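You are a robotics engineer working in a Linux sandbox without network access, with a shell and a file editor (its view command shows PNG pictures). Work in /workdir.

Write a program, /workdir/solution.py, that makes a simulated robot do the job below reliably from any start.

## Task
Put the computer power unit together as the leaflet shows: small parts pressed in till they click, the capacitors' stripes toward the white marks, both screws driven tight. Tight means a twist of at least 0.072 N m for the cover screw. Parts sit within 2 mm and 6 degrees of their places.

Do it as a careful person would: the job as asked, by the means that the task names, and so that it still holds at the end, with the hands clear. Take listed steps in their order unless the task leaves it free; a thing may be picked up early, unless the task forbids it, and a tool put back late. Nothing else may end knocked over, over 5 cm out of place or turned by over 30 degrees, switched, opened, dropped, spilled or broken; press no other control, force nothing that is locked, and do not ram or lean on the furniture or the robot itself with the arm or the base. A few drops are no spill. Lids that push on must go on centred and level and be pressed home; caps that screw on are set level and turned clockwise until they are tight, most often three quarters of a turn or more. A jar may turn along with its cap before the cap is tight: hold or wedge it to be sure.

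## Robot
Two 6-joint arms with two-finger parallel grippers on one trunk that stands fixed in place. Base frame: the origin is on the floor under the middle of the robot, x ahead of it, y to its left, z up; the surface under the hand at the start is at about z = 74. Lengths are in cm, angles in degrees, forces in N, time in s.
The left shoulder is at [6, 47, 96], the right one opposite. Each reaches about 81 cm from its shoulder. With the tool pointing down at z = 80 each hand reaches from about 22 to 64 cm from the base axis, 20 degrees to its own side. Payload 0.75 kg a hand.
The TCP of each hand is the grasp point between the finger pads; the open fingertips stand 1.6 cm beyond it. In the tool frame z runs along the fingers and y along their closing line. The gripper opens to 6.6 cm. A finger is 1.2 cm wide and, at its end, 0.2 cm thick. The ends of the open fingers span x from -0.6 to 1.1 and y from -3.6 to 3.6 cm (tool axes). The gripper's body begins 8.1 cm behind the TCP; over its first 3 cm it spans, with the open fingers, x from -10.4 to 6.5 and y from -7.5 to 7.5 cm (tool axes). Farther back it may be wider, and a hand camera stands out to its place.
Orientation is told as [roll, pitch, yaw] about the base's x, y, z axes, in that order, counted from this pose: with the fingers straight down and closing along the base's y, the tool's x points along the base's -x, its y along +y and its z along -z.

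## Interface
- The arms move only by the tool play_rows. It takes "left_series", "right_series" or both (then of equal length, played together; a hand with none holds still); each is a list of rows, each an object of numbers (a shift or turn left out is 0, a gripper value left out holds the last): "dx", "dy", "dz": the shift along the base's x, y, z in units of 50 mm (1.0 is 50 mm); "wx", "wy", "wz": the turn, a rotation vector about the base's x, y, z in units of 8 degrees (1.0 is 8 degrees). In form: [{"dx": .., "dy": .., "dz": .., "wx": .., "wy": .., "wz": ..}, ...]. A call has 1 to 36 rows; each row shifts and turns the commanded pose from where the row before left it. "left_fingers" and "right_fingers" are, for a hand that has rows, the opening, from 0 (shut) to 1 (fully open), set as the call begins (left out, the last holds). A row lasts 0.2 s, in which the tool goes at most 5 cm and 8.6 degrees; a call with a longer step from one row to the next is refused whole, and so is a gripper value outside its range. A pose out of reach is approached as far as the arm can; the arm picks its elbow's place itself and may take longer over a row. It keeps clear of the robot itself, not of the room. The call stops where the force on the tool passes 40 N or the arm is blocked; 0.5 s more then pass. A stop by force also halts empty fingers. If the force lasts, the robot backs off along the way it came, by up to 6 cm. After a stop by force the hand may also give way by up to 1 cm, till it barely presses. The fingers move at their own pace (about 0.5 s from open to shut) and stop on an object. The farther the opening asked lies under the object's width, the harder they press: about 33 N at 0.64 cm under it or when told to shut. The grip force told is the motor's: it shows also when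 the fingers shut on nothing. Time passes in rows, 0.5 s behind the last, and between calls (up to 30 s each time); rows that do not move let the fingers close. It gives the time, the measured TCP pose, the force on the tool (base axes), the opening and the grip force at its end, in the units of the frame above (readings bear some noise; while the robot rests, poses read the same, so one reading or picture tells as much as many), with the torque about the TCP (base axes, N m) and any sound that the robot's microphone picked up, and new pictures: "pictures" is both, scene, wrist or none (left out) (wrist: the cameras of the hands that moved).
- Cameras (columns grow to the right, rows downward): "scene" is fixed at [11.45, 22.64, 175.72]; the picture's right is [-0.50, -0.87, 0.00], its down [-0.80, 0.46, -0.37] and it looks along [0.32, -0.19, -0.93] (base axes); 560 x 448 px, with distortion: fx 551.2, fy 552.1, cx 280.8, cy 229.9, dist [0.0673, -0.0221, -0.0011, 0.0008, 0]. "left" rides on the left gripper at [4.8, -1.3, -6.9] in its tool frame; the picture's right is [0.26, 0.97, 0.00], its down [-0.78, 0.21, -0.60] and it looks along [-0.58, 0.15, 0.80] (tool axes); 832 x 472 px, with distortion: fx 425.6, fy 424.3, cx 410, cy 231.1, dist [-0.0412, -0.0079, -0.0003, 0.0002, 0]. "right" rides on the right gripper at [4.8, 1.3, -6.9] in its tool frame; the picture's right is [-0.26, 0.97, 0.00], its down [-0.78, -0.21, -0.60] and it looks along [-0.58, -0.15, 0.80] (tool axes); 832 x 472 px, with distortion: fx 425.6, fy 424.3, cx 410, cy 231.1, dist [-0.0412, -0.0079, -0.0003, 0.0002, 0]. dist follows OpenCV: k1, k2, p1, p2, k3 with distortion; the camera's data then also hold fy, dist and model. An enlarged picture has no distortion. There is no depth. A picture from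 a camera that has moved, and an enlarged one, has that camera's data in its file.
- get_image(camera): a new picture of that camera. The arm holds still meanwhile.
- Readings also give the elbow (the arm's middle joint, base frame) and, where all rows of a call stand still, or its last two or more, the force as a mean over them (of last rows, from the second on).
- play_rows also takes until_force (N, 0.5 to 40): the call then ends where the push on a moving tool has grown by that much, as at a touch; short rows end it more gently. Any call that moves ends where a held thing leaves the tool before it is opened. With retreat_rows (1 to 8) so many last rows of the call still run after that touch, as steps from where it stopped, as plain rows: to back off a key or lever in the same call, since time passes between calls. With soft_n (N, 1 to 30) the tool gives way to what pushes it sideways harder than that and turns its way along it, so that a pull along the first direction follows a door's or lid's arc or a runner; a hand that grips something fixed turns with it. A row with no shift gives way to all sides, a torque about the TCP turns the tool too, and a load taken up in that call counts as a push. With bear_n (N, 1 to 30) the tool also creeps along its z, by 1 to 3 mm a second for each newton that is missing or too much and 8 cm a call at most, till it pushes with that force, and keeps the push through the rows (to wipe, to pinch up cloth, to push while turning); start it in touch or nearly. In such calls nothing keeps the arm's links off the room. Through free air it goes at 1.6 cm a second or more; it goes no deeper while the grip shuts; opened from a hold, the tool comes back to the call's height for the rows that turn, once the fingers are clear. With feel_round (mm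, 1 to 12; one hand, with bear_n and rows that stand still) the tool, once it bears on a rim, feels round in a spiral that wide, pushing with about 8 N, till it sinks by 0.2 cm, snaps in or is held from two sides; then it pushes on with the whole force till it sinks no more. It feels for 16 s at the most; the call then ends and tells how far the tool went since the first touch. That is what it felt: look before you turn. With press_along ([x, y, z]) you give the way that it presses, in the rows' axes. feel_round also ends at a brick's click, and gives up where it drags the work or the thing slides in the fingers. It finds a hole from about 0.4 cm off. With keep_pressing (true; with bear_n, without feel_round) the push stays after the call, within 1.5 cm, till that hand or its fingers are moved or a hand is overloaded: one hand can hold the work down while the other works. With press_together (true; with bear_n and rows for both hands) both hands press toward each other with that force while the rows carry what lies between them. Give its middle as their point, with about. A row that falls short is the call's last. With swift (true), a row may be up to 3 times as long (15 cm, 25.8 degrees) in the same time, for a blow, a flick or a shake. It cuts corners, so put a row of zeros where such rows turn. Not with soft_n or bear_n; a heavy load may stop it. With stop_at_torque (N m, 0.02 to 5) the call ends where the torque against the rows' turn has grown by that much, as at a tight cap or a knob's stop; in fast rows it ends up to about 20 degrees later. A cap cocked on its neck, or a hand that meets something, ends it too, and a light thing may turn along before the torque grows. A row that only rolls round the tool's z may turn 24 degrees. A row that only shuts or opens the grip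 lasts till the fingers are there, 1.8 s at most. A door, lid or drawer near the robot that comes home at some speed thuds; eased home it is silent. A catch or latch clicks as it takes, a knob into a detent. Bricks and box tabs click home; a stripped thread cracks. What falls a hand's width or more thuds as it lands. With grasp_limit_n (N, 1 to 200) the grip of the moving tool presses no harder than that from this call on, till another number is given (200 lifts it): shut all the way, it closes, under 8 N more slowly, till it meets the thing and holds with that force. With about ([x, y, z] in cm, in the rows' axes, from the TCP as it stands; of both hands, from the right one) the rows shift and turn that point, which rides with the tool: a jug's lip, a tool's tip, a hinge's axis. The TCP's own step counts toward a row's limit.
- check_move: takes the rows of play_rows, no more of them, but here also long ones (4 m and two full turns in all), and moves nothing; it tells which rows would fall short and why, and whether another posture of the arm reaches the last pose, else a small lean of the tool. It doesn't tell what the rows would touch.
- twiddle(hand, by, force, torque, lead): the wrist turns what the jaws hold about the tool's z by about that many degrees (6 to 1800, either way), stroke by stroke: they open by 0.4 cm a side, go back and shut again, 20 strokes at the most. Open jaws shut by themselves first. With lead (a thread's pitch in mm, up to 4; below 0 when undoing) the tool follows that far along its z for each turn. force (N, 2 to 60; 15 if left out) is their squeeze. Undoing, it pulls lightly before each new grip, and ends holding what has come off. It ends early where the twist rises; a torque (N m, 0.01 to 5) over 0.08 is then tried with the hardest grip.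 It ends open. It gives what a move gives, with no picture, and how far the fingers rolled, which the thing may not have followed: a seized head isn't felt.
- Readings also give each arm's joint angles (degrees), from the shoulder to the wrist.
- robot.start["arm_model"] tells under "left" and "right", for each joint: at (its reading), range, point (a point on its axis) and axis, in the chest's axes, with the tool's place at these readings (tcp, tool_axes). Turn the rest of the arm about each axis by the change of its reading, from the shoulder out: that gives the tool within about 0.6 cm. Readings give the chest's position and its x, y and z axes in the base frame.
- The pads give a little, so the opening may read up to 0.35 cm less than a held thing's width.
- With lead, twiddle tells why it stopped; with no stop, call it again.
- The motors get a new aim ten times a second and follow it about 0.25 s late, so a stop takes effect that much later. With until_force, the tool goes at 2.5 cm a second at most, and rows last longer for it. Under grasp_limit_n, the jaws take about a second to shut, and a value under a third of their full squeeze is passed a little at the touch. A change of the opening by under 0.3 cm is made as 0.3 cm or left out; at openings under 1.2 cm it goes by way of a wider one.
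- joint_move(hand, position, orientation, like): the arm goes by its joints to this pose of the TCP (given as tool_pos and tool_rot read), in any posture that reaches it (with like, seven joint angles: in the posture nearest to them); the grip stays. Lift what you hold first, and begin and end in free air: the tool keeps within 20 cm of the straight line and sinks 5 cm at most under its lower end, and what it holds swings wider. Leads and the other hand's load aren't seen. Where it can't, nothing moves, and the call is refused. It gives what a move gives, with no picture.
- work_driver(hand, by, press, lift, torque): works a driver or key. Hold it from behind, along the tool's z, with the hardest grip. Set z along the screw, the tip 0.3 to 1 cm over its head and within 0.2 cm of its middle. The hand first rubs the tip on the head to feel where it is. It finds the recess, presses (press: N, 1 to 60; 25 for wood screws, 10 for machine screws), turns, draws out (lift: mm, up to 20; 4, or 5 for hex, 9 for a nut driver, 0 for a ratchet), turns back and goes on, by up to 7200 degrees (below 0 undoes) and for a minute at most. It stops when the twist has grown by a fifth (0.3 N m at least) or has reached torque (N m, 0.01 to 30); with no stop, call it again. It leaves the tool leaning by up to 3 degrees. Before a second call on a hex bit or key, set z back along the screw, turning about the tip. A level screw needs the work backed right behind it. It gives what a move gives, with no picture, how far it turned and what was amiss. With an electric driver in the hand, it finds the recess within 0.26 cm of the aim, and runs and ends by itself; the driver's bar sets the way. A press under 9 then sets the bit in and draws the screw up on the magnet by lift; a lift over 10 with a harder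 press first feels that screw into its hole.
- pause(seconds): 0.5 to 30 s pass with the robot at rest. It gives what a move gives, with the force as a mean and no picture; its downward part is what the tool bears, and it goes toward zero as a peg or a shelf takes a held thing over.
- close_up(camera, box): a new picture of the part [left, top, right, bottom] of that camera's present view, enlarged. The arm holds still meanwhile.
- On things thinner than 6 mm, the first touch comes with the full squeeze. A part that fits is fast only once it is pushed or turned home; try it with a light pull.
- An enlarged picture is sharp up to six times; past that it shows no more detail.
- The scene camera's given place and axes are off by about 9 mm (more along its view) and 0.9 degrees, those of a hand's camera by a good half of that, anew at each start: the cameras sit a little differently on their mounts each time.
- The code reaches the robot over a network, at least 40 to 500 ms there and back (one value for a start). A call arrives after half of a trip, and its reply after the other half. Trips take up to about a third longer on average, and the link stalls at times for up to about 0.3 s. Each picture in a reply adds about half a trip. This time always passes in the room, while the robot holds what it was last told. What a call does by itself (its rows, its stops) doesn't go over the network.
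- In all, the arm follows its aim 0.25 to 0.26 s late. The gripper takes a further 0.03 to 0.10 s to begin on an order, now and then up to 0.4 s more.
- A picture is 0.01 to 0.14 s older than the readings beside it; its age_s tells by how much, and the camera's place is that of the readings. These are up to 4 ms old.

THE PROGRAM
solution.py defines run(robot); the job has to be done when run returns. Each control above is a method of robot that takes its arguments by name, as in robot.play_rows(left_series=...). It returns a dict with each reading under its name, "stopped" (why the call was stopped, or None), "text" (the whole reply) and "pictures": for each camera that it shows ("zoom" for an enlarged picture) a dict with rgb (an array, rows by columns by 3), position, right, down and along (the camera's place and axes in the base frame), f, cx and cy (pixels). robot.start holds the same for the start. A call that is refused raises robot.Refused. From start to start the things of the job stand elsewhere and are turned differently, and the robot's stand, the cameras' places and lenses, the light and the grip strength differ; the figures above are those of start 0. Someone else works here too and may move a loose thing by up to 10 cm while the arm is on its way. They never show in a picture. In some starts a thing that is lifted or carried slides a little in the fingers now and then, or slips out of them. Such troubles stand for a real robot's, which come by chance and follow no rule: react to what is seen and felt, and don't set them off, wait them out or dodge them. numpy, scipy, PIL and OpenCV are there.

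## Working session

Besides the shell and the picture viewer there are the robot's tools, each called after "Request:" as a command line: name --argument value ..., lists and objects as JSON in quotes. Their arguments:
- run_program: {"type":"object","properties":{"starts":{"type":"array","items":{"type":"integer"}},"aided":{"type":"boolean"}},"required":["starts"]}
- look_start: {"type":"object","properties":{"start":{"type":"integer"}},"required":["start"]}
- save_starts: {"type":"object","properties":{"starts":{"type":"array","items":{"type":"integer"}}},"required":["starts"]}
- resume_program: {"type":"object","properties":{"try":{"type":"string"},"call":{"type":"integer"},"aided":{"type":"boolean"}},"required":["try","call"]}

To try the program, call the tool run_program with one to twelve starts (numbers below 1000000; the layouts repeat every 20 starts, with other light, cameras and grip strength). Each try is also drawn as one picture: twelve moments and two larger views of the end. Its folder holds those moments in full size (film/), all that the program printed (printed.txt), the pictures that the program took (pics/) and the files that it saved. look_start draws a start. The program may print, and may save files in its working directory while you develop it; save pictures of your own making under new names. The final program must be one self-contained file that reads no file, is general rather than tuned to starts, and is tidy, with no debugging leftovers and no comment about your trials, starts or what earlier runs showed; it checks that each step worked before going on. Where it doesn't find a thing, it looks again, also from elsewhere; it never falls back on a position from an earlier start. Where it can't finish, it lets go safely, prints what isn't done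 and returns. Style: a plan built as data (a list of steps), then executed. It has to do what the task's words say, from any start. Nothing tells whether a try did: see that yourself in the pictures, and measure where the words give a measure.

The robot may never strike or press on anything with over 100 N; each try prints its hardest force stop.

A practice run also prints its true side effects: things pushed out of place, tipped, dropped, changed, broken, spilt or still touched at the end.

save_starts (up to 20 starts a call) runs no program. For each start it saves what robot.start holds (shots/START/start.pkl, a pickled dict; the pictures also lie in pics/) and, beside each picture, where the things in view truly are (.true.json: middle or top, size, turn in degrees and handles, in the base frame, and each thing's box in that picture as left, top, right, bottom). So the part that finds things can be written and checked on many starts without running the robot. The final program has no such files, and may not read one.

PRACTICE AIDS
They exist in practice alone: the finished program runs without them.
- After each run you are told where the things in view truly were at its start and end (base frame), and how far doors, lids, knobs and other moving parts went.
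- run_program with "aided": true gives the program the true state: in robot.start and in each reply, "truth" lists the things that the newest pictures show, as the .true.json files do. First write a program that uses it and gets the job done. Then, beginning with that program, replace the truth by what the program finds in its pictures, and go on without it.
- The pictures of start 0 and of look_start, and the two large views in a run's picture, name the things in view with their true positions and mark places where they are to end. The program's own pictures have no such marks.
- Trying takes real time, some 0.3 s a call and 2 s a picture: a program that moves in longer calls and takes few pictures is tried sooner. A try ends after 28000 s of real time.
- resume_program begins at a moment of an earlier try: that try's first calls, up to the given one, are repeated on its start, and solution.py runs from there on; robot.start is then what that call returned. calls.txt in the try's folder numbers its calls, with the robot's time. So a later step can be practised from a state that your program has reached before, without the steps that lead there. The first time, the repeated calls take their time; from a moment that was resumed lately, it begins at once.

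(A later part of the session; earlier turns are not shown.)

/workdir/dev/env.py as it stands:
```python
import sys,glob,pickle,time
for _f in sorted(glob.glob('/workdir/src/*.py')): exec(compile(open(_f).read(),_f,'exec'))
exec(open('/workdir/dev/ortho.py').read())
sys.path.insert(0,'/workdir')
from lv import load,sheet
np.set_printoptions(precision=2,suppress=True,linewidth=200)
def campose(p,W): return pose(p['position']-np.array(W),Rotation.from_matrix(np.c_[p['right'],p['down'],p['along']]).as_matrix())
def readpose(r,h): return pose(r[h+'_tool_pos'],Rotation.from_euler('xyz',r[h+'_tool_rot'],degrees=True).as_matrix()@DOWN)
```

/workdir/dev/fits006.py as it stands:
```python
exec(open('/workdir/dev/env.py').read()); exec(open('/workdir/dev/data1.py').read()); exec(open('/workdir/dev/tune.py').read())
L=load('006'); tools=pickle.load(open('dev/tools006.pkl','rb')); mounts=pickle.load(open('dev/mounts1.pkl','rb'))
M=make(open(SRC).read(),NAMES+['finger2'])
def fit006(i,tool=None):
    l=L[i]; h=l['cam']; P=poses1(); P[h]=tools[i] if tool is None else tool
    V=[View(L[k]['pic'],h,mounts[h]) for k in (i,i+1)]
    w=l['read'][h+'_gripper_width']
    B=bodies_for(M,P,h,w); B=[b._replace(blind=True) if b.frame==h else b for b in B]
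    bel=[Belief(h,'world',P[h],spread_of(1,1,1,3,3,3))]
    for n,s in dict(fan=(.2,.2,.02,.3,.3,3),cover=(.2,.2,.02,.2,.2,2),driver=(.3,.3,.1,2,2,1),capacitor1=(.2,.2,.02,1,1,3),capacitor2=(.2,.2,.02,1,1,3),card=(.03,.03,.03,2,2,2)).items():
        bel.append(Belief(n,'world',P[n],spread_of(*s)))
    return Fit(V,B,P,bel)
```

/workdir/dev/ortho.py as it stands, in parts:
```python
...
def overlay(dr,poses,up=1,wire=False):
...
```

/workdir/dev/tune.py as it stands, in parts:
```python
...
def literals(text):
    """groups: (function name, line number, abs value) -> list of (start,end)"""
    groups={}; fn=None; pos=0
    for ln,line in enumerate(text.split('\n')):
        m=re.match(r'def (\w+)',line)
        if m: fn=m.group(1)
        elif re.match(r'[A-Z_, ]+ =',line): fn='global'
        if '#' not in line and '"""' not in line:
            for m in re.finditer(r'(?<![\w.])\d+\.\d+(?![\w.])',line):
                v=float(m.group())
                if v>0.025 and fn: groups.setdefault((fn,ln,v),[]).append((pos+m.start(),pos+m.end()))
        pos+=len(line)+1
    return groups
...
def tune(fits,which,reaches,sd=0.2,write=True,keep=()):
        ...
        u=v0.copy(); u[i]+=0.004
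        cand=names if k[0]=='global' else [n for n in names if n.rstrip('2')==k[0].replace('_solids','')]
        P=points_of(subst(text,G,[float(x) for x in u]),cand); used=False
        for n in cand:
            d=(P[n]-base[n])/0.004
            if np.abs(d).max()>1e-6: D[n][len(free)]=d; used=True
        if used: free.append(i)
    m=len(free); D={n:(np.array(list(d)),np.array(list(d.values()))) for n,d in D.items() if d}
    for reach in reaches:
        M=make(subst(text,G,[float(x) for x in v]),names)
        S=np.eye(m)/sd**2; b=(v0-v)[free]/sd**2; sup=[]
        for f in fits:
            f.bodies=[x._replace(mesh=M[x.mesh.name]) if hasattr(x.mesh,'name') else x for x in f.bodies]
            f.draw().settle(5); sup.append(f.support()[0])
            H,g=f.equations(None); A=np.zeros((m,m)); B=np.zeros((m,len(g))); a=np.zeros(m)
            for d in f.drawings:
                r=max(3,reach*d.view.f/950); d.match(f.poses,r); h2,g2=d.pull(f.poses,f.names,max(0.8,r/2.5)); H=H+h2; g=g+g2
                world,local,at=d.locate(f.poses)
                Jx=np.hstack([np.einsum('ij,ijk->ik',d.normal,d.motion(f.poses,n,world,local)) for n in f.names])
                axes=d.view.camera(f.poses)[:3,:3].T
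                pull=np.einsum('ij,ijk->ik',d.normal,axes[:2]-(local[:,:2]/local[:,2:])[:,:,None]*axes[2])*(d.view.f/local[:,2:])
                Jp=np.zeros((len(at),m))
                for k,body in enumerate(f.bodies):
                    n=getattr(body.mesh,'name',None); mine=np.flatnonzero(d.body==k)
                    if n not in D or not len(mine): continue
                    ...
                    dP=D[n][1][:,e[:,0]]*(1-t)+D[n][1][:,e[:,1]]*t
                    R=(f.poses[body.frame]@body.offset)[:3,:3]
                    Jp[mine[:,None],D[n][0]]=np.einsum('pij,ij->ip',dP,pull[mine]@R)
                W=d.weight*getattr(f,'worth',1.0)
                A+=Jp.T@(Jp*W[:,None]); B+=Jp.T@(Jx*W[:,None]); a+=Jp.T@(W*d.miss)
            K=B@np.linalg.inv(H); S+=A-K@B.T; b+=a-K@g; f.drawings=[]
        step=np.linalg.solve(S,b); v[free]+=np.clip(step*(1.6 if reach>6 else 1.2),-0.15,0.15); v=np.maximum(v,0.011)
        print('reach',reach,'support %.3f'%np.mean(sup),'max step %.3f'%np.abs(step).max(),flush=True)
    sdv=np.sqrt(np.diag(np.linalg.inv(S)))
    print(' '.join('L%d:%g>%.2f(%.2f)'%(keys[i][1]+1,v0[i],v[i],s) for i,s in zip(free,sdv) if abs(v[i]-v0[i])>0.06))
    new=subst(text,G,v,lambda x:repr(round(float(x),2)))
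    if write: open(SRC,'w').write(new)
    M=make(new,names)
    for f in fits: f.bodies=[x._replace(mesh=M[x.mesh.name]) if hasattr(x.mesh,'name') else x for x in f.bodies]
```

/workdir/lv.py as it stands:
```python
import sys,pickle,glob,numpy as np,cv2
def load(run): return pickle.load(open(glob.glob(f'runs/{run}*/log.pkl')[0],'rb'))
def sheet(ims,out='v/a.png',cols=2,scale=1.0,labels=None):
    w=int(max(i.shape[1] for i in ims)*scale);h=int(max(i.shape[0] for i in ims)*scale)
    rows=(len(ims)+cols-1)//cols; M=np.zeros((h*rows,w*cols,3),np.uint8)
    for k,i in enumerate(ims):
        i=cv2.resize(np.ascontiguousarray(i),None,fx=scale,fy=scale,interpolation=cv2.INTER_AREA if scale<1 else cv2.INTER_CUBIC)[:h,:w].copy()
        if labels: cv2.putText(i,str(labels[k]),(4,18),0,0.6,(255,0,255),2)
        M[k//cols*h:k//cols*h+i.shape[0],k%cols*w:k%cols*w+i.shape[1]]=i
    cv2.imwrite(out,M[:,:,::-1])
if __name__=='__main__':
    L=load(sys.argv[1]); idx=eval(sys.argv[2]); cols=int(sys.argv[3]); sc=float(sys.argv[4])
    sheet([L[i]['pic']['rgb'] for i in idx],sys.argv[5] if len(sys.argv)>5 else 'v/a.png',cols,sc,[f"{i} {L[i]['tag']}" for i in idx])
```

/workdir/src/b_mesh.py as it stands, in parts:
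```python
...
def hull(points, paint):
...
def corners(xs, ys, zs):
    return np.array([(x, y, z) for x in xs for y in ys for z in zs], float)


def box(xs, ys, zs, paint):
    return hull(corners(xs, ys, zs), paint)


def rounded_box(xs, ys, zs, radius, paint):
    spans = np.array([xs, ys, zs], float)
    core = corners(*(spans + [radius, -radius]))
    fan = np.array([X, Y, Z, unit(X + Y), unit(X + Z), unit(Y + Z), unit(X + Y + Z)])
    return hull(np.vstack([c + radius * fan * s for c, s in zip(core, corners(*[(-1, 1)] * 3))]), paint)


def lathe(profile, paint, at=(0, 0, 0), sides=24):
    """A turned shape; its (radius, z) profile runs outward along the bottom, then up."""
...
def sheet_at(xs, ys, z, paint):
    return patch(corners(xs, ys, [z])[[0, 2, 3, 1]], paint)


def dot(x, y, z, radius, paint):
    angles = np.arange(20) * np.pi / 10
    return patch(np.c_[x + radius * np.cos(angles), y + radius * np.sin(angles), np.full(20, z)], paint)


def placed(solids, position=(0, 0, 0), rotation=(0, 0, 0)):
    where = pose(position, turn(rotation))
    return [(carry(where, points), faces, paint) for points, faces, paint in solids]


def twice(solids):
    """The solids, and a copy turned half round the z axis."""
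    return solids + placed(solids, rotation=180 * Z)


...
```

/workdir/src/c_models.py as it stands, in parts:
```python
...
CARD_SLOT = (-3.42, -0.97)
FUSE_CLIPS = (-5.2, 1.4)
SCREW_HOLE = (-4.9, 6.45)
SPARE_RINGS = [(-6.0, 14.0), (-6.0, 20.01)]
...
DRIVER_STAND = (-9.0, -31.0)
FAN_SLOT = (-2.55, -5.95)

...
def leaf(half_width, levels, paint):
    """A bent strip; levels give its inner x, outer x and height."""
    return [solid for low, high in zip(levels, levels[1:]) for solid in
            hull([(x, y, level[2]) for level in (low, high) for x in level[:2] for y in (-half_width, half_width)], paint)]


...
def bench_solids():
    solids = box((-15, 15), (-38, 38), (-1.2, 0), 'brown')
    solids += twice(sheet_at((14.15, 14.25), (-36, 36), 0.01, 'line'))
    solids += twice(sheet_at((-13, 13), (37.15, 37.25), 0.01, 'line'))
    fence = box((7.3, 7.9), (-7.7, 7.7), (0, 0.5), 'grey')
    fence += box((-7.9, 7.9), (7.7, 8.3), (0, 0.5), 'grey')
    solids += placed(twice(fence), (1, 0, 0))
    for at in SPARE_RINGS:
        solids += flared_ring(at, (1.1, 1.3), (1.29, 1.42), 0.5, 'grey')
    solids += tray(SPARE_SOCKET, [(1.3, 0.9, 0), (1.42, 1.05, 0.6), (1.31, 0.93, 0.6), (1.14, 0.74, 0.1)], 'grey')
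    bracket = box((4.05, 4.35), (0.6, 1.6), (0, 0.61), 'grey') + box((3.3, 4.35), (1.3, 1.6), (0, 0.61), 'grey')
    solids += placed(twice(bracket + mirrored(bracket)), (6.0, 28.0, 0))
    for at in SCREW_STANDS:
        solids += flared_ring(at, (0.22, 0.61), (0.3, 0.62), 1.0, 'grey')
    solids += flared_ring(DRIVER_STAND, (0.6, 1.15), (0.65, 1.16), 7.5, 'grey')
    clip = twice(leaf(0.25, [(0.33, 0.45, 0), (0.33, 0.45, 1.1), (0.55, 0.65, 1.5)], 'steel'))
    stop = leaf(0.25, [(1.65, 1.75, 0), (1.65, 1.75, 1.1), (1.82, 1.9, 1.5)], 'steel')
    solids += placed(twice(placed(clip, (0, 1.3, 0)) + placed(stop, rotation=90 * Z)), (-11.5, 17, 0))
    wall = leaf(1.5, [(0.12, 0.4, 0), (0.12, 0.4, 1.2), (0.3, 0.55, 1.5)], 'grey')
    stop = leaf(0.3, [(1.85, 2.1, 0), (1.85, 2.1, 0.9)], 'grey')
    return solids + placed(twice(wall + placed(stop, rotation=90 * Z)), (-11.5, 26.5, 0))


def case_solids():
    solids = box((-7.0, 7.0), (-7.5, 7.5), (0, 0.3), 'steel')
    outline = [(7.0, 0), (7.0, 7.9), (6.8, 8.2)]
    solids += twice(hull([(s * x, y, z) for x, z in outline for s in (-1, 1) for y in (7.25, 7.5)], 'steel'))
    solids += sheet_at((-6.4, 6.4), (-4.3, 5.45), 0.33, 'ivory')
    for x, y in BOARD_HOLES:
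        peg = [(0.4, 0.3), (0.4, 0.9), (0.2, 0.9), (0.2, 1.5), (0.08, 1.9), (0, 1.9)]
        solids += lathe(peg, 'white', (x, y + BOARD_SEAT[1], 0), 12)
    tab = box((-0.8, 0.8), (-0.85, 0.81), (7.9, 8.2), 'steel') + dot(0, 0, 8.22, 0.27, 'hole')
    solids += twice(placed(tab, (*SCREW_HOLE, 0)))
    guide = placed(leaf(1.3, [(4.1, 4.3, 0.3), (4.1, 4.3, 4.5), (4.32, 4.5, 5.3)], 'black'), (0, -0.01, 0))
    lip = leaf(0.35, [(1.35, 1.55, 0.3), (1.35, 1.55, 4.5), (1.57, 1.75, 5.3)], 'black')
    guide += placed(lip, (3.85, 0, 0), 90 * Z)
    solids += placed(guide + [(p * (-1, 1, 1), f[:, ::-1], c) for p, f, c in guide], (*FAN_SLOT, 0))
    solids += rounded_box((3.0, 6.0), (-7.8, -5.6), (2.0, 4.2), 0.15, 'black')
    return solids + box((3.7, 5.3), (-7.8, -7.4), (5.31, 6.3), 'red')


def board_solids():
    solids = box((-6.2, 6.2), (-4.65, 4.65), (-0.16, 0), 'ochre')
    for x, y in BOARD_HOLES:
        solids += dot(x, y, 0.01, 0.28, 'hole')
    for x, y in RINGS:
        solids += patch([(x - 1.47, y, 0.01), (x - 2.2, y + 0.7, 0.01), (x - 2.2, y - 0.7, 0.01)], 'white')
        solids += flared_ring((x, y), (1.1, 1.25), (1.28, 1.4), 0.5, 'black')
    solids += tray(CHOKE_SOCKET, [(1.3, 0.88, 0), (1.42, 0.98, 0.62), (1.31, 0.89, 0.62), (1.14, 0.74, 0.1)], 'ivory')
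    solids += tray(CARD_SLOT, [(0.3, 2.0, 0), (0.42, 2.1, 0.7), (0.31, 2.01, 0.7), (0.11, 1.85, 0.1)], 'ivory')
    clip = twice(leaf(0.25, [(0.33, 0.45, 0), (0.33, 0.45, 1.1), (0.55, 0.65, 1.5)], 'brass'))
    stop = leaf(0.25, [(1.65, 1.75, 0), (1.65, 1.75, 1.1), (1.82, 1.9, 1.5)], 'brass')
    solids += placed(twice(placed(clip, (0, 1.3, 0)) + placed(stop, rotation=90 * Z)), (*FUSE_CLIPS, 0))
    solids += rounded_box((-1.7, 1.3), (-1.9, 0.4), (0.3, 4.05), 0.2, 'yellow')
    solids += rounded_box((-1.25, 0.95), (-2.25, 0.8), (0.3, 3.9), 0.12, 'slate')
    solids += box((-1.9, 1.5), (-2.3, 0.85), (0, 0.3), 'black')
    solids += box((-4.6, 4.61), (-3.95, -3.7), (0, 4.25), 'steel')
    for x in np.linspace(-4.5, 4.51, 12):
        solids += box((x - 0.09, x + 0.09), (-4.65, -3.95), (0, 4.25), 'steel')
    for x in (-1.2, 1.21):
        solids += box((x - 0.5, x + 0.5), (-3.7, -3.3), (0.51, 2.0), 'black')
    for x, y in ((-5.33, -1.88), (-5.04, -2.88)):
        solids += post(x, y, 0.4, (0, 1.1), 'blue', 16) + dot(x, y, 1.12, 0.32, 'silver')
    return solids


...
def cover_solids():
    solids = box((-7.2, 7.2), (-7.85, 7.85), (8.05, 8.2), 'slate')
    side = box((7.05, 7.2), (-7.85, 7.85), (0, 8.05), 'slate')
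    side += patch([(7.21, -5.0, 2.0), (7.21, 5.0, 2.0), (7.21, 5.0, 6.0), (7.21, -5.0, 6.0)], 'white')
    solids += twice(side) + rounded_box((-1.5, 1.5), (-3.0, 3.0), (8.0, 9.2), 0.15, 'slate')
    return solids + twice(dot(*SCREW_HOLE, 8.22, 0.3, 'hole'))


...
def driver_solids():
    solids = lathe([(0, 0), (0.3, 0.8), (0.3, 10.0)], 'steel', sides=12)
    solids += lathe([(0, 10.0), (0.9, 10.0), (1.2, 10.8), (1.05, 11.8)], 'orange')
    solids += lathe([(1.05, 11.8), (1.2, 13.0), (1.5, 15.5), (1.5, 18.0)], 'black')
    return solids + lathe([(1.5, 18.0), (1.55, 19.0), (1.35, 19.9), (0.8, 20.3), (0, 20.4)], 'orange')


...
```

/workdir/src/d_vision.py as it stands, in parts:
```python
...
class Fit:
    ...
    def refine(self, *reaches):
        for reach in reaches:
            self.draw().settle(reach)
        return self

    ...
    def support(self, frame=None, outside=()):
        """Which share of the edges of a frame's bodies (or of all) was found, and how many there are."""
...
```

View /workdir/v/a.png

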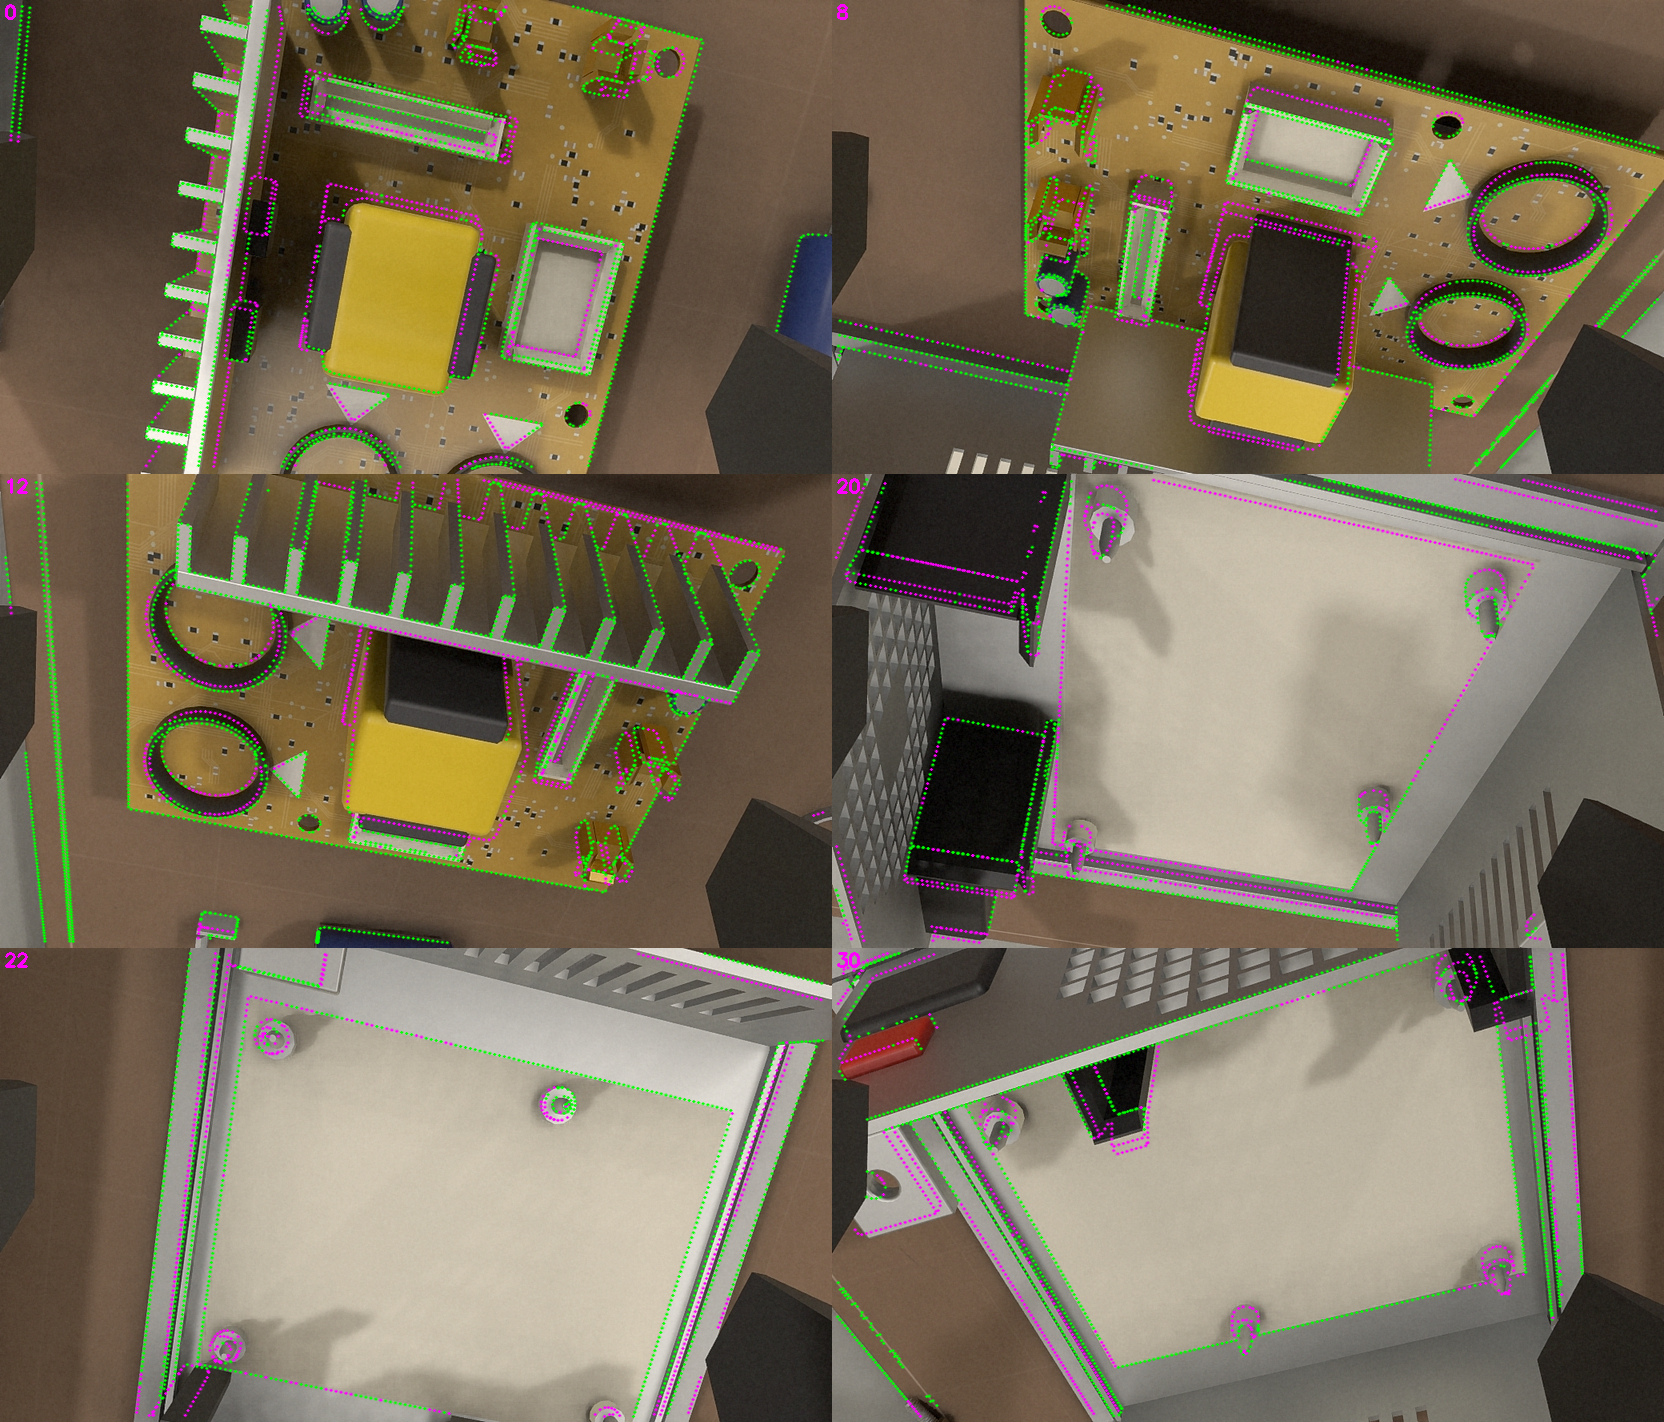

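```bash
cd /workdir && cp src/c_models.py dev/c_models_0.py && cat > /tmp/t.py <<'E'
exec(open('/workdir/dev/fits006.py').read())
F={i:fit006(i).refine(10,6) for i in range(0,96,2) if i not in (36,38,56,72,78,86,88)}
tune(list(F.values()),['bench','case','board','fuse','card','capacitor','fan','cover','driver'],[20,20,16,16,12,12,8,8,6,5,4],keep=(6.2,4.65))
for f in F.values(): f.refine(5)
print({i:round(float(f.support()[0]),2) for i,f in F.items()})
for i,f in F.items(): tools[i]=f.poses[L[i]['cam']]
pickle.dump(tools,open('dev/tools006.pkl','wb'))
idx=(0,8,12,20,22,30)
sheet([overlay(F[i].drawings[1],F[i].poses) for i in idx],'v/a.png',2,1.0,idx)
E
rm -f v/a.png; export OMP_NUM_THREADS=1 OPENBLAS_NUM_THREADS=1; time python3 /tmp/t.py
```

```text
reach 20 support 0.636 max step 0.298
reach 20 support 0.703 max step 0.185
reach 16 support 0.721 max step 0.143
reach 16 support 0.731 max step 0.110
reach 12 support 0.738 max step 0.171
reach 12 support 0.747 max step 0.117
reach 8 support 0.755 max step 0.259
reach 8 support 0.765 max step 0.145
reach 6 support 0.768 max step 0.064
reach 5 support 0.770 max step 0.139
reach 4 support 0.771 max step 0.072
L11:5.2>5.31(0.01) L12:4.9>4.83(0.01) L17:2.55>2.21(0.01) L46:1.2>1.13(0.02) L49:7.3>7.37(0.00) L49:7.9>8.07(0.00) L49:7.7>7.54(0.03) L50:7.9>8.07(0.01) L50:7.7>7.61(0.01) L53:0.5>0.39(0.01) L54:1.3>1.45(0.01) L54:0.9>1.07(0.01) L54:0.6>0.69(0.01) L54:1.31>1.24(0.01) L54:0.93>0.85(0.01) L54:0.1>0.29(0.03) L55:0.6>0.52(0.01) L55:0.61>0.78(0.01) L58:0.61>0.53(0.03) L58:0.3>0.23(0.02) L58:1>0.64(0.04) L59:1.15>1.28(0.02) L59:0.65>0.76(0.03) L59:1.16>1.30(0.01) L59:7.5>7.57(0.04) L60:0.33>0.50(0.01) L60:0.45>0.52(0.01) L60:0.65>0.52(0.01) L60:1.5>1.37(0.02) L61:1.75>1.82(0.01) L61:1.1>1.30(0.03) L61:1.5>1.37(0.03) L63:1.5>1.42(0.01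) L63:0.12>0.36(0.01) L63:0.4>0.59(0.01) L63:1.2>1.88(0.02) L64:0.3>0.43(0.01) L64:1.85>1.76(0.02) L64:2.1>1.97(0.01) L64:0.9>0.77(0.03) L69:7>7.13(0.01) L69:7.5>7.25(0.01) L69:0.3>0.14(0.01) L70:7.9>7.66(0.05) L70:6.8>6.61(0.03) L70:8.2>8.30(0.01) L71:7.25>7.41(0.00) L71:7.5>7.42(0.01) L72:6.4>7.03(0.01) L72:0.33>0.24(0.01) L74:0.3>0.21(0.03) L74:1.9>1.84(0.03) L76:0.8>0.90(0.01) L76:0.85>0.96(0.02) L76:0.81>1.02(0.02) L76:7.9>8.25(0.02) L76:8.2>8.26(0.01) L78:1.3>1.47(0.01) L78:4.3>4.36(0.01) L78:0.3>0.19(0.04) L78:4.5>4.35(0.01) L78:5.3>4.97(0.02) L79:0.35>0.53(0.01) L79:1.35>1.43(0.02) L79:1.55>1.47(0.02) L79:0.3>0.15(0.05) L79:4.5>4.69(0.08) L79:1.57>1.48(0.02) L79:1.75>1.48(0.02) L79:5.3>4.99(0.02) L82:6>6.20(0.03) L82:7.8>7.69(0.03) L82:5.6>5.72(0.02) L82:2>1.94(0.05) L82:4.2>4.36(0.04) L83:3.7>3.83(0.03) L83:7.8>7.87(0.03) L83:7.4>7.46(0.03) L83:5.31>5.38(0.04) L87:0.16>0.25(0.01) L91:1.47>1.33(0.03) L92:1.1>1.19(0.01) L92:1.25>1.31(0.01) L93:1.3>1.37(0.01) L93:1.31>1.41(0.01) L93:0.89>1.02(0.01) L93:1.14>1.37(0.01) L93:0.74>0.91(0.01) L93:0.1>0.01(0.02) L94:0.3>0.38(0.01) L94:2>1.79(0.03) L94:2.1>1.94(0.03) L94:0.31>0.41(0.01) L94:2.01>1.91(0.01) L95:0.33>0.52(0.01) L95:1.1>1.34(0.02) L95:1.5>1.32(0.02) L96:0.25>0.32(0.01) L96:1.65>1.76(0.01) L96:1.1>1.27(0.02) L96:1.9>1.82(0.02) L96:1.5>1.34(0.02) L98:1.7>1.56(0.01) L98:1.3>1.36(0.01) L98:1.9>1.78(0.02) L98:0.3>0.54(0.03) L98:4.05>3.89(0.02) L98:0.2>0.11(0.04) L99:1.25>1.19(0.03) L99:2.25>2.16(0.01) L99:3.9>3.83(0.03) L100:1.9>1.43(0.02) L100:1.5>1.17(0.03) L100:2.3>2.16(0.02) L100:0.85>0.74(0.02) L100:0.3>0.46(0.03) L101:3.95>3.87(0.01) L101:3.7>3.58(0.01) L102:4.5>4.40(0.01) L102:4.51>4.60(0.01) L103:0.09>0.01(0.00) L104:1.2>0.79(0.02) L105:3.7>3.56(0.02) L105:3.3>3.22(0.01) L105:0.51>0.31(0.04) L107:1.1>1.17(0.02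) L107:0.32>0.40(0.01) L112:1.6>1.82(0.01) L124:0.7>0.62(0.02) L126:2>1.89(0.02) L126:3.5>3.71(0.03) L137:4>4.07(0.03) L139:1.2>1.27(0.18) L143:8.05>7.79(0.03) L143:8.2>7.79(0.02) L144:7.05>7.19(0.01) L144:7.85>7.52(0.03) L144:8.05>7.81(0.03) L145:2>1.58(0.07) L145:6>6.60(0.06) L146:3>2.58(0.03) L146:8>7.77(0.08) L146:9.2>9.45(0.05) L146:0.15>0.04(0.10) L147:8.22>7.88(0.04) L156:10>10.16(0.08) L156:1.2>1.35(0.02) L156:10.8>10.90(0.09) L156:1.05>1.17(0.03) L156:11.8>12.51(0.06) L157:1.05>1.15(0.04) L157:11.8>12.50(0.06) L157:1.2>1.38(0.03) L157:1.5>1.69(0.01) L157:15.5>15.33(0.14) L157:18>18.47(0.06) L158:1.5>1.66(0.03) L158:18>18.44(0.06) L158:1.55>1.78(0.02) L158:1.35>1.44(0.08) L158:0.8>0.89(0.17) L158:20.4>20.52(0.07)Traceback (most recent call last):
  File "/tmp/t.py", line 3, in <module>
    tune(list(F.values()),['bench','case','board','fuse','card','capacitor','fan','cover','driver'],[20,20,16,16,12,12,8,8,6,5,4],keep=(6.2,4.65))
    ~~~~^^^^^^^^^^^^^^^^^^^^^^^^^^^^^^^^^^^^^^^^^^^^^^^^^^^^^^^^^^^^^^^^^^^^^^^^^^^^^^^^^^^^^^^^^^^^^^^^^^^^^^^^^^^^^^^^^^^^^^^^^^^^^^^^^^^^^^^^^^
  File "<string>", line 77, in tune
  File "<string>", line 27, in make
  File "<string>", line 24, in solids_of
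  File "<string>", line 143, in cover_solids
  File "/workdir/src/b_mesh.py", line 33, in box
    return hull(corners(xs, ys, zs), paint)
  File "/workdir/src/b_mesh.py", line 20, in hull
    shell = ConvexHull(points)
  File "scipy/spatial/_qhull.pyx", line 2492, in scipy.spatial._qhull.ConvexHull.__init__
  File "scipy/spatial/_qhull.pyx", line 356, in scipy.spatial._qhull._Qhull.__init__
scipy.spatial._qhull.QhullError: QH6154 Qhull precision error: Initial simplex is flat (facet 1 is coplanar with the interior point)

While executing:  | qhull i Qt
Options selected for Qhull 2020.2.r 2020/08/31:
  run-id 428376741  incidence  Qtriangulate  _pre-merge  _zero-centrum
  _max-width 16  Error-roundoff 1.1e-14  _one-merge 7.6e-14
  _near-inside 3.8e-13  Visible-distance 2.2e-14  U-max-coplanar 2.2e-14
  Width-outside 4.3e-14  _wide-facet 1.3e-13  _maxoutside 8.7e-14

precision problems (corrected unless 'Q0' or an error)
      2 degenerate hyperplanes recomputed with gaussian elimination
      2 nearly singular or axis-parallel hyperplanes
      2 zero divisors during back substitute
      3 zero divisors during gaussian elimination

The input to qhull appears to be less than 3 dimensional, or a
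computation has overflowed.

Qhull could not construct a clearly convex simplex from points:
- p1(v4):  -7.2  -7.8   7.8
- p2(v3):  -7.2   7.8   7.8
- p4(v2):   7.2  -7.8   7.8
- p0(v1):  -7.2  -7.8   7.8

The center point is coplanar with a facet, or a vertex is coplanar
with a neighboring facet.  The maximum round off error for
computing distances is 1.1e-14.  The center point, facets and distances
to the center point are as follows:

center point   -3.595   -3.905     7.79

facet p2 p4 p0 distance=    0
facet p1 p4 p0 distance= -3.9
facet p1 p2 p0 distance= -3.6
facet p1 p2 p4 distance=    0

These points either have a maximum or minimum x-coordinate, or
they maximize the determinant for k coordinates.  Trial points
are first selected from points that maximize a coordinate.

The min and max coordinates for each dimension are:
  0:     -7.19      7.19  difference= 14.38
  1:     -7.81      7.81  difference= 15.62
  2:      7.79      7.79  difference=    0

If the input should be full dimensional, you have several options that
may determine an initial simplex:
  - use 'QJ'  to joggle the input and make it full dimensional
  - use 'QbB' to scale the points to the unit cube
  - use 'QR0' to randomly rotate the input for different maximum points
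  - use 'Qs'  to search all points for the initial simplex
  - use 'En'  to specify a maximum roundoff error less than 1.1e-14.
  - trace execution with 'T3' to see the determinant for each point.

If the input is lower dimensional:
  - use 'QJ' to joggle the input and make it full dimensional
  - use 'Qbk:0Bk:0' to delete coordinate k from the input.  You should
    pick the coordinate with the least range.  The hull will have the
    correct topology.
  - determine the flat containing the points, rotate the points
    into a coordinate plane, and delete the other coordinates.
  - add one or more points to make the input full dimensional.


real	1m19.598s
user	1m15.152s
sys	0m2.037s
```

```bash
cd /workdir && cp dev/c_models_0.py src/c_models.py && python3 - <<'E'
import re
s=open('src/c_models.py').read()
def R(a,b,n=1):
    global s
    assert a in s,a
    s=s.replace(a,b)
R("FUSE_CLIPS = (-5.2, 1.4)","FUSE_CLIPS = (-5.3, 1.4)")
R("FAN_SLOT = (-2.55, -5.95)","FAN_SLOT = (-2.2, -5.95)")
R("SCREW_HOLE = (-4.9, 6.45)","SCREW_HOLE = (-4.83, 6.45)")
R("box((7.3, 7.9), (-7.7, 7.7), (0, 0.5)","box((7.4, 8.05), (-7.6, 7.6), (0, 0.5)")
R("box((-7.9, 7.9), (7.7, 8.3), (0, 0.5)","box((-8.05, 8.05), (7.65, 8.3), (0, 0.5)")
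R("box((-7.0, 7.0), (-7.5, 7.5), (0, 0.3), 'steel')","box((-7.05, 7.05), (-7.3, 7.3), (0, 0.2), 'steel')")
R("outline = [(7.0, 0), (7.0, 7.9), (6.8, 8.2)]","outline = [(7.0, 0), (7.0, 7.7), (6.65, 8.3)]")
R("sheet_at((-6.4, 6.4), (-4.3, 5.45), 0.33,","sheet_at((-6.6, 6.6), (-4.3, 5.45), 0.23,")
R("box((-0.8, 0.8), (-0.85, 0.81), (7.9, 8.2), 'steel') + dot(0, 0, 8.22, 0.27, 'hole')","placed(box((-0.9, 0.9), (-0.95, 0.85), (-0.200, 0), 'steel') + dot(0, 0, 0.01, 0.27, 'hole'), (0, 0, 8.28))")
R("(4.1, 4.3, 0.3), (4.1, 4.3, 4.5), (4.32, 4.5, 5.3)","(4.1, 4.3, 0.2), (4.1, 4.3, 4.4), (4.32, 4.5, 5.0)")
R("leaf(0.35, [(1.35, 1.55, 0.3), (1.35, 1.55, 4.5), (1.57, 1.75, 5.3)]","leaf(0.5, [(1.3, 1.48, 0.2), (1.3, 1.48, 4.4), (1.45, 1.6, 5.0)]")
R("(0.12, 0.4, 0), (0.12, 0.4, 1.2), (0.3, 0.55, 1.5)","(0.3, 0.55, 0), (0.3, 0.55, 1.8)")
R("(0.33, 0.45, 1.1), (0.55, 0.65, 1.5)","(0.33, 0.45, 1.0), (0.5, 0.6, 1.35)")
R("(1.65, 1.75, 1.1), (1.82, 1.9, 1.5)","(1.65, 1.75, 1.0), (1.8, 1.9, 1.35)")
R("rounded_box((-1.7, 1.3), (-1.9, 0.4), (0.3, 4.05), 0.2,","rounded_box((-1.56, 1.36), (-1.8, 0.4), (0.5, 3.95), 0.150,")
R("rounded_box((-1.25, 0.95), (-2.25, 0.8), (0.3, 3.9), 0.12,","rounded_box((-1.2, 0.95), (-2.16, 0.8), (0.45, 3.83), 0.100,")
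R("box((-1.9, 1.5), (-2.3, 0.85), (0, 0.3), 'black')","box((-1.5, 1.3), (-2.16, 0.75), (0, 0.45), 'black')")
R("box((-4.6, 4.61), (-3.95, -3.7), (0, 4.25)","box((-4.55, 4.65), (-3.87, -3.6), (0, 4.25)")
R("np.linspace(-4.5, 4.51, 12)","np.linspace(-4.42, 4.58, 12)")
R("box((x - 0.09, x + 0.09), (-4.65, -3.95), (0, 4.25)","box((x - 0.090, x + 0.090), (-4.6, -3.87), (0, 4.25)")
R("(-0.16, 0), 'ochre')","(-0.2, 0), 'ochre')")
R("(-6.2, 6.2), (-4.65, 4.65)","(-6.200, 6.200), (-4.650, 4.650)")
R("[(0.3, 2.0, 0), (0.42, 2.1, 0.7), (0.31, 2.01, 0.7), (0.11, 1.85, 0.1)]","[(0.36, 1.8, 0), (0.42, 1.94, 0.7), (0.31, 1.85, 0.7), (0.14, 1.66, 0.1)]")
R("solids = box((-7.2, 7.2), (-7.85, 7.85), (8.05, 8.2), 'slate')","solids = placed(box((-7.2, 7.2), (-7.85, 7.85), (-0.150, 0), 'slate') + twice(dot(*SCREW_HOLE, 0.01, 0.3, 'hole')), (0, 0, 7.8))")
R("box((7.05, 7.2), (-7.85, 7.85), (0, 8.05), 'slate')","box((7.05, 7.2), (-7.5, 7.5), (0, 7.700), 'slate')")
R("[(7.21, -5.0, 2.0), (7.21, 5.0, 2.0), (7.21, 5.0, 6.0), (7.21, -5.0, 6.0)]","[(7.250, -5.0, 1.6), (7.250, 5.0, 1.6), (7.250, 5.0, 6.6), (7.250, -5.0, 6.6)]")
R("rounded_box((-1.5, 1.5), (-3.0, 3.0), (8.0, 9.2), 0.15, 'slate')\n    return solids + twice(dot(*SCREW_HOLE, 8.22, 0.3, 'hole'))","rounded_box((-1.5, 1.5), (-2.6, 2.6), (7.600, 9.200), 0.150, 'slate')\n    return solids")
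R("lathe([(0, 10.0), (0.9, 10.0), (1.2, 10.8), (1.05, 11.8)], 'orange')","lathe([(0, 10.1), (0.9, 10.1), (1.3, 10.9), (1.15, 12.5)], 'orange')")
R("lathe([(1.05, 11.8), (1.2, 13.0), (1.5, 15.5), (1.5, 18.0)], 'black')","lathe([(1.15, 12.5), (1.35, 13.2), (1.65, 15.4), (1.66, 18.45)], 'black')")
R("lathe([(1.5, 18.0), (1.55, 19.0),","lathe([(1.66, 18.45), (1.7, 19.0),")
open('src/c_models.py','w').write(s)
t=open('dev/tune.py').read()
t=t.replace("if v>0.025 and fn:","if v>0.025 and fn and len(m.group().split('.')[1])<3:")
t=t.replace("""    for reach in reaches:
        M=make""","""    where={s:j for j,i in enumerate(free) for s,e in G[keys[i]]}; ends={e:j for j,i in enumerate(free) for s,e in G[keys[i]]}
    pairs={(ends[e],where[s]) for e in ends for s in (e+2,e+3) if s in where and text[e:s] in (', ',', -') and ends[e]!=where[s] and abs(v0[free[ends[e]]]-v0[free[where[s]]])<0.31}
    for reach in reaches:
        M=make""")
t=t.replace("""sup=[]
""","""sup=[]
        for i,j in pairs:
            r=np.zeros(m); r[i]=1; r[j]=-1; w=1/(0.002 if reach>4 else 0.012)**2; S+=w*np.outer(r,r); b+=w*r*(r@(v0-v)[free])
""")
t=t.replace("r=max(3,reach*d.view.f/950);","r=max(2,reach*d.view.f/950); d.trust=d.trust*((d.trust>0.5)|(reach<=6));")
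t=t.replace("    sdv=np.sqrt","    sdv=np.sqrt").replace("if abs(v[i]-v0[i])>0.06))","if abs(v[i]-v0[i])>0.1))")
open('dev/tune.py','w').write(t)
m=open('src/b_mesh.py').read()
m=m.replace("""    return hull(corners(xs, ys, zs), paint)
""","""    return [(corners(xs, ys, zs), CUBE_FACES, paint)]
""").replace("def box(","CUBE_FACES = hull(corners((0, 1), (0, 1), (0, 1)), None)[0][1]\n\n\ndef box(")
open('src/b_mesh.py','w').write(m)
E
cp src/c_models.py dev/c_models_0.py
sed -i 's/\[20,20,16,16,12,12,8,8,6,5,4\],keep=(6.2,4.65)/[14,12,10,8,8,6,5,4,3,3]/' /tmp/t.py
rm -f v/a.png; export OMP_NUM_THREADS=1 OPENBLAS_NUM_THREADS=1; time python3 /tmp/t.py 2>&1 | tail -14 | cut -c1-2500
```

```text
reach 14 support 0.698 max step 0.246
reach 12 support 0.740 max step 0.120
reach 10 support 0.755 max step 0.068
reach 8 support 0.763 max step 0.044
reach 8 support 0.766 max step 0.078
reach 6 support 0.768 max step 0.117
reach 5 support 0.775 max step 0.049
reach 4 support 0.776 max step 0.038
reach 3 support 0.780 max step 0.058
reach 3 support 0.780 max step 0.021
L53:0.5>0.40(0.01) L54:1.3>1.46(0.01) L54:0.9>1.07(0.01) L54:1.31>1.47(0.01) L54:0.93>1.08(0.01) L54:0.1>0.22(0.02) L55:0.61>0.78(0.01) L58:1>0.64(0.03) L59:1.15>1.29(0.01) L59:0.65>0.76(0.02) L59:1.16>1.30(0.01) L60:1>1.11(0.03) L61:1>1.24(0.03) L64:0.3>0.43(0.01) L64:1.85>1.74(0.01) L64:2.1>1.97(0.01) L64:0.9>0.75(0.02) L69:7.05>7.21(0.00) L78:4.32>4.20(0.01) L78:4.5>4.38(0.01) L79:1.3>1.44(0.03) L79:1.48>1.62(0.03) L79:4.4>4.57(0.04) L82:6>6.20(0.02) L82:4.2>4.40(0.03) L83:3.7>3.84(0.02) L83:7.4>7.53(0.02) L91:1.47>1.33(0.02) L93:1.31>1.41(0.01) L94:0.31>0.42(0.00) L95:1>1.12(0.02) L96:1.35>1.24(0.02) L99:0.45>0.24(0.02) L100:1.5>1.36(0.01) L100:1.3>1.16(0.02) L105:3.7>3.51(0.01) L105:3.3>3.18(0.01) L105:0.51>0.31(0.03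) L107:1.1>0.82(0.01) L112:1.6>1.71(0.01) L124:1.6>1.76(0.01) L126:2>1.88(0.02) L126:3.5>3.70(0.02) L145:1.6>1.42(0.04) L145:6.6>6.48(0.03) L146:1.5>1.89(0.01) L146:2.6>2.84(0.01) L155:10>10.16(0.08) L156:10.1>10.28(0.07) L156:12.5>12.69(0.05) L157:12.5>12.67(0.06) L157:15.4>15.29(0.13) L157:18.45>18.63(0.05) L158:18.45>18.61(0.05) L158:19>19.11(0.08) L158:1.35>1.49(0.06) L158:0.8>0.97(0.10) L158:20.4>20.65(0.05)
{0: 0.7, 2: 0.78, 4: 0.77, 6: 0.75, 8: 0.74, 10: 0.77, 12: 0.8, 14: 0.76, 16: 0.79, 18: 0.71, 20: 0.75, 22: 0.74, 24: 0.76, 26: 0.76, 28: 0.71, 30: 0.78, 32: 0.82, 34: 0.8, 40: 0.78, 42: 0.8, 44: 0.81, 46: 0.78, 48: 0.74, 50: 0.68, 52: 0.78, 54: 0.82, 58: 0.84, 60: 0.8, 62: 0.86, 64: 0.78, 66: 0.82, 68: 0.76, 70: 0.77, 74: 0.8, 76: 0.84, 80: 0.78, 82: 0.82, 84: 0.85, 90: 0.82, 92: 0.8, 94: 0.79}
real	1m13.674s
user	1m12.027s
sys	0m1.592s
```

View /workdir/v/a.png

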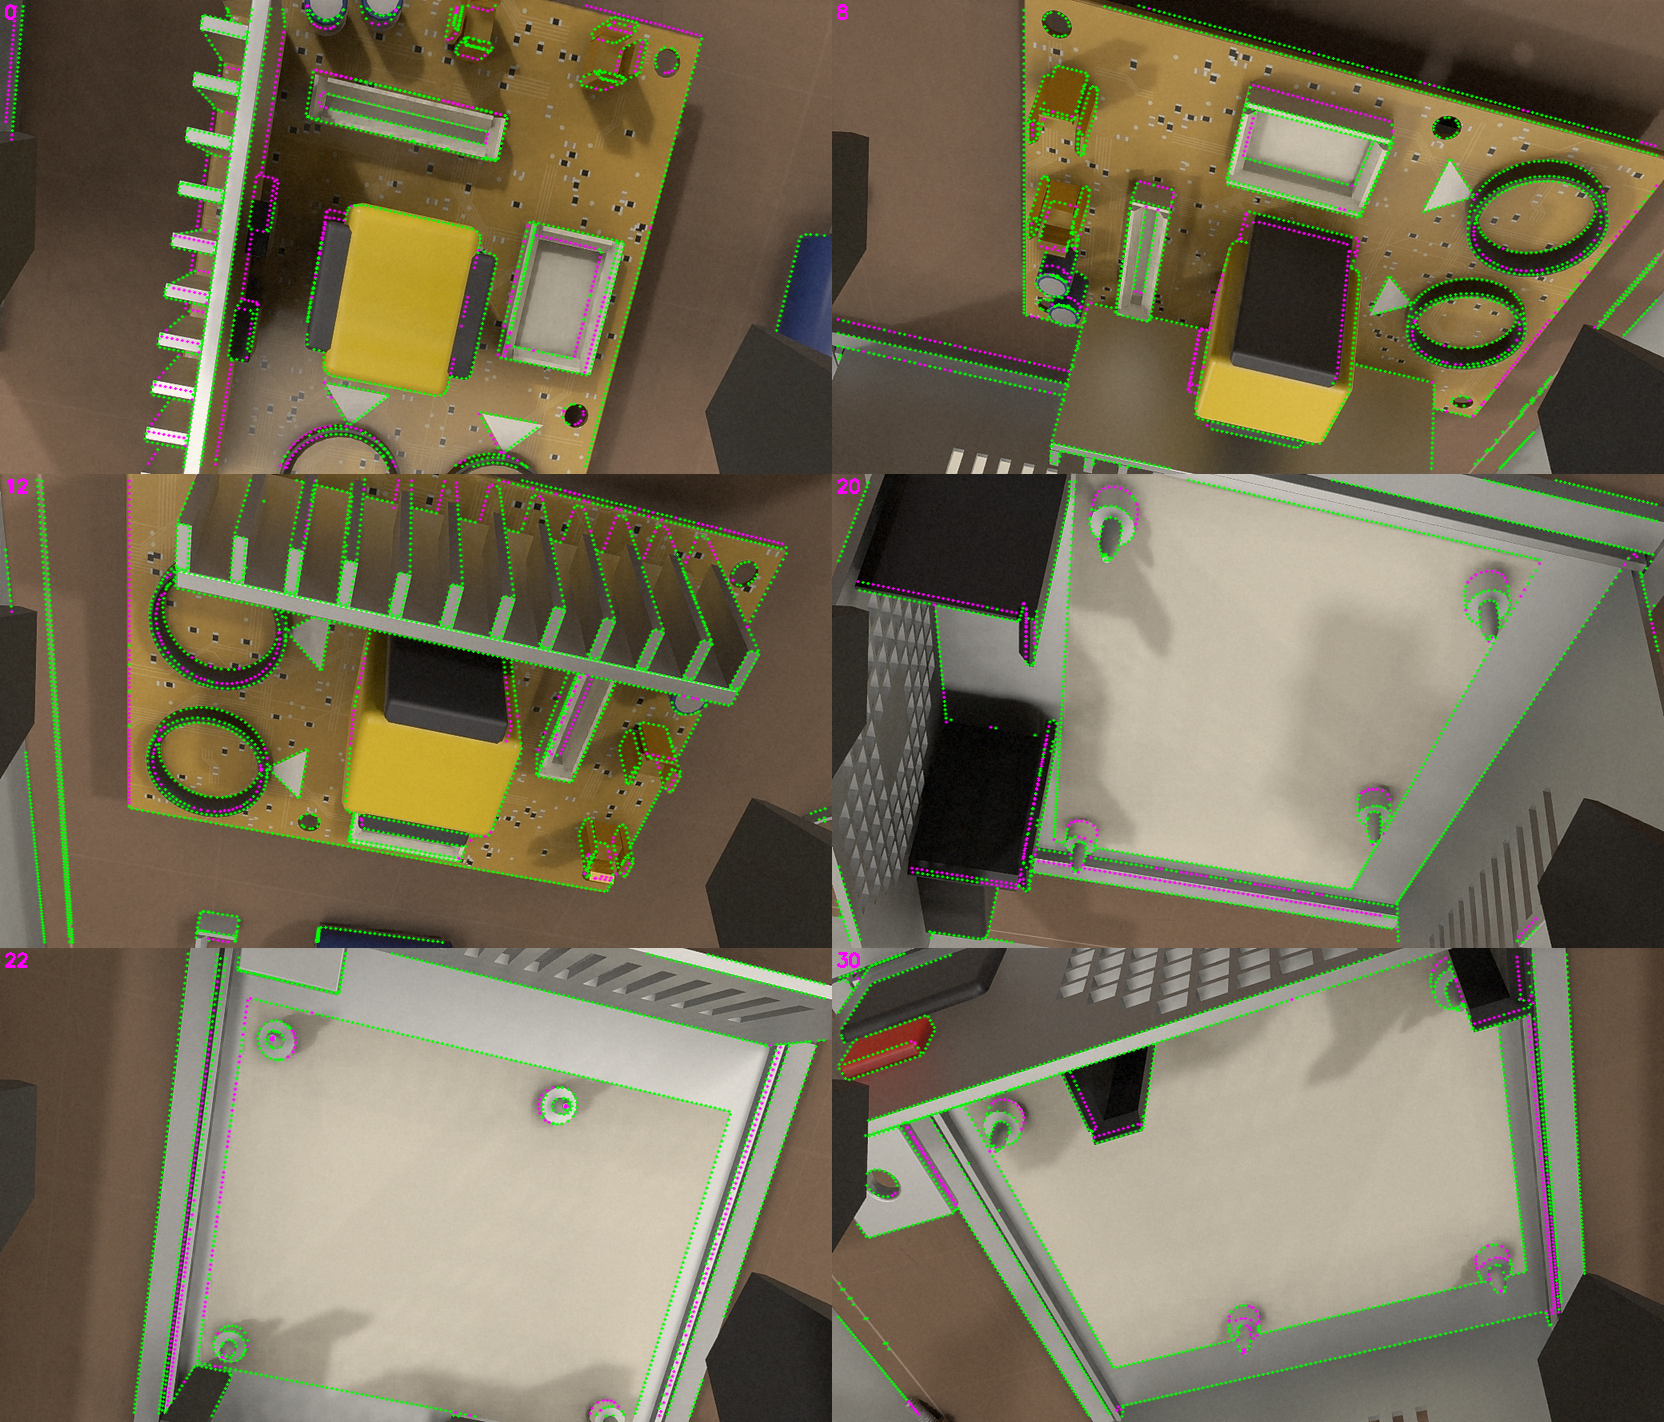

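```bash
cd /workdir && sed -i 's/(-6.200, 6.200), (-4.650, 4.650)/(-6.15, 6.15), (-4.6, 4.6)/' src/c_models.py && rm -f v/a.png && python3 -c "
import cv2,pickle
from lv import sheet,load
L=pickle.load(open('runs/008_start1/log.pkl','rb'))
import numpy as np
idx=(66,68,69,73,70,72)
print([(i,L[i]['box'],L[i]['read']['left_gripper_width']) for i in range(66,74)])
ims=[L[i]['pic']['rgb'] for i in idx]
ims=[(255*(i/255.)**0.6).astype(np.uint8) for i in ims]
sheet(ims,'v/a.png',2,0.9,idx)
"
```

```text
[(66, None, 6.6), (67, None, 4.98), (68, None, 3.3), (69, None, 1.98), (70, [290, 70, 560, 224], 1.98), (71, None, 0.99), (72, [290, 70, 560, 224], 0.99), (73, None, 0.0)]
```

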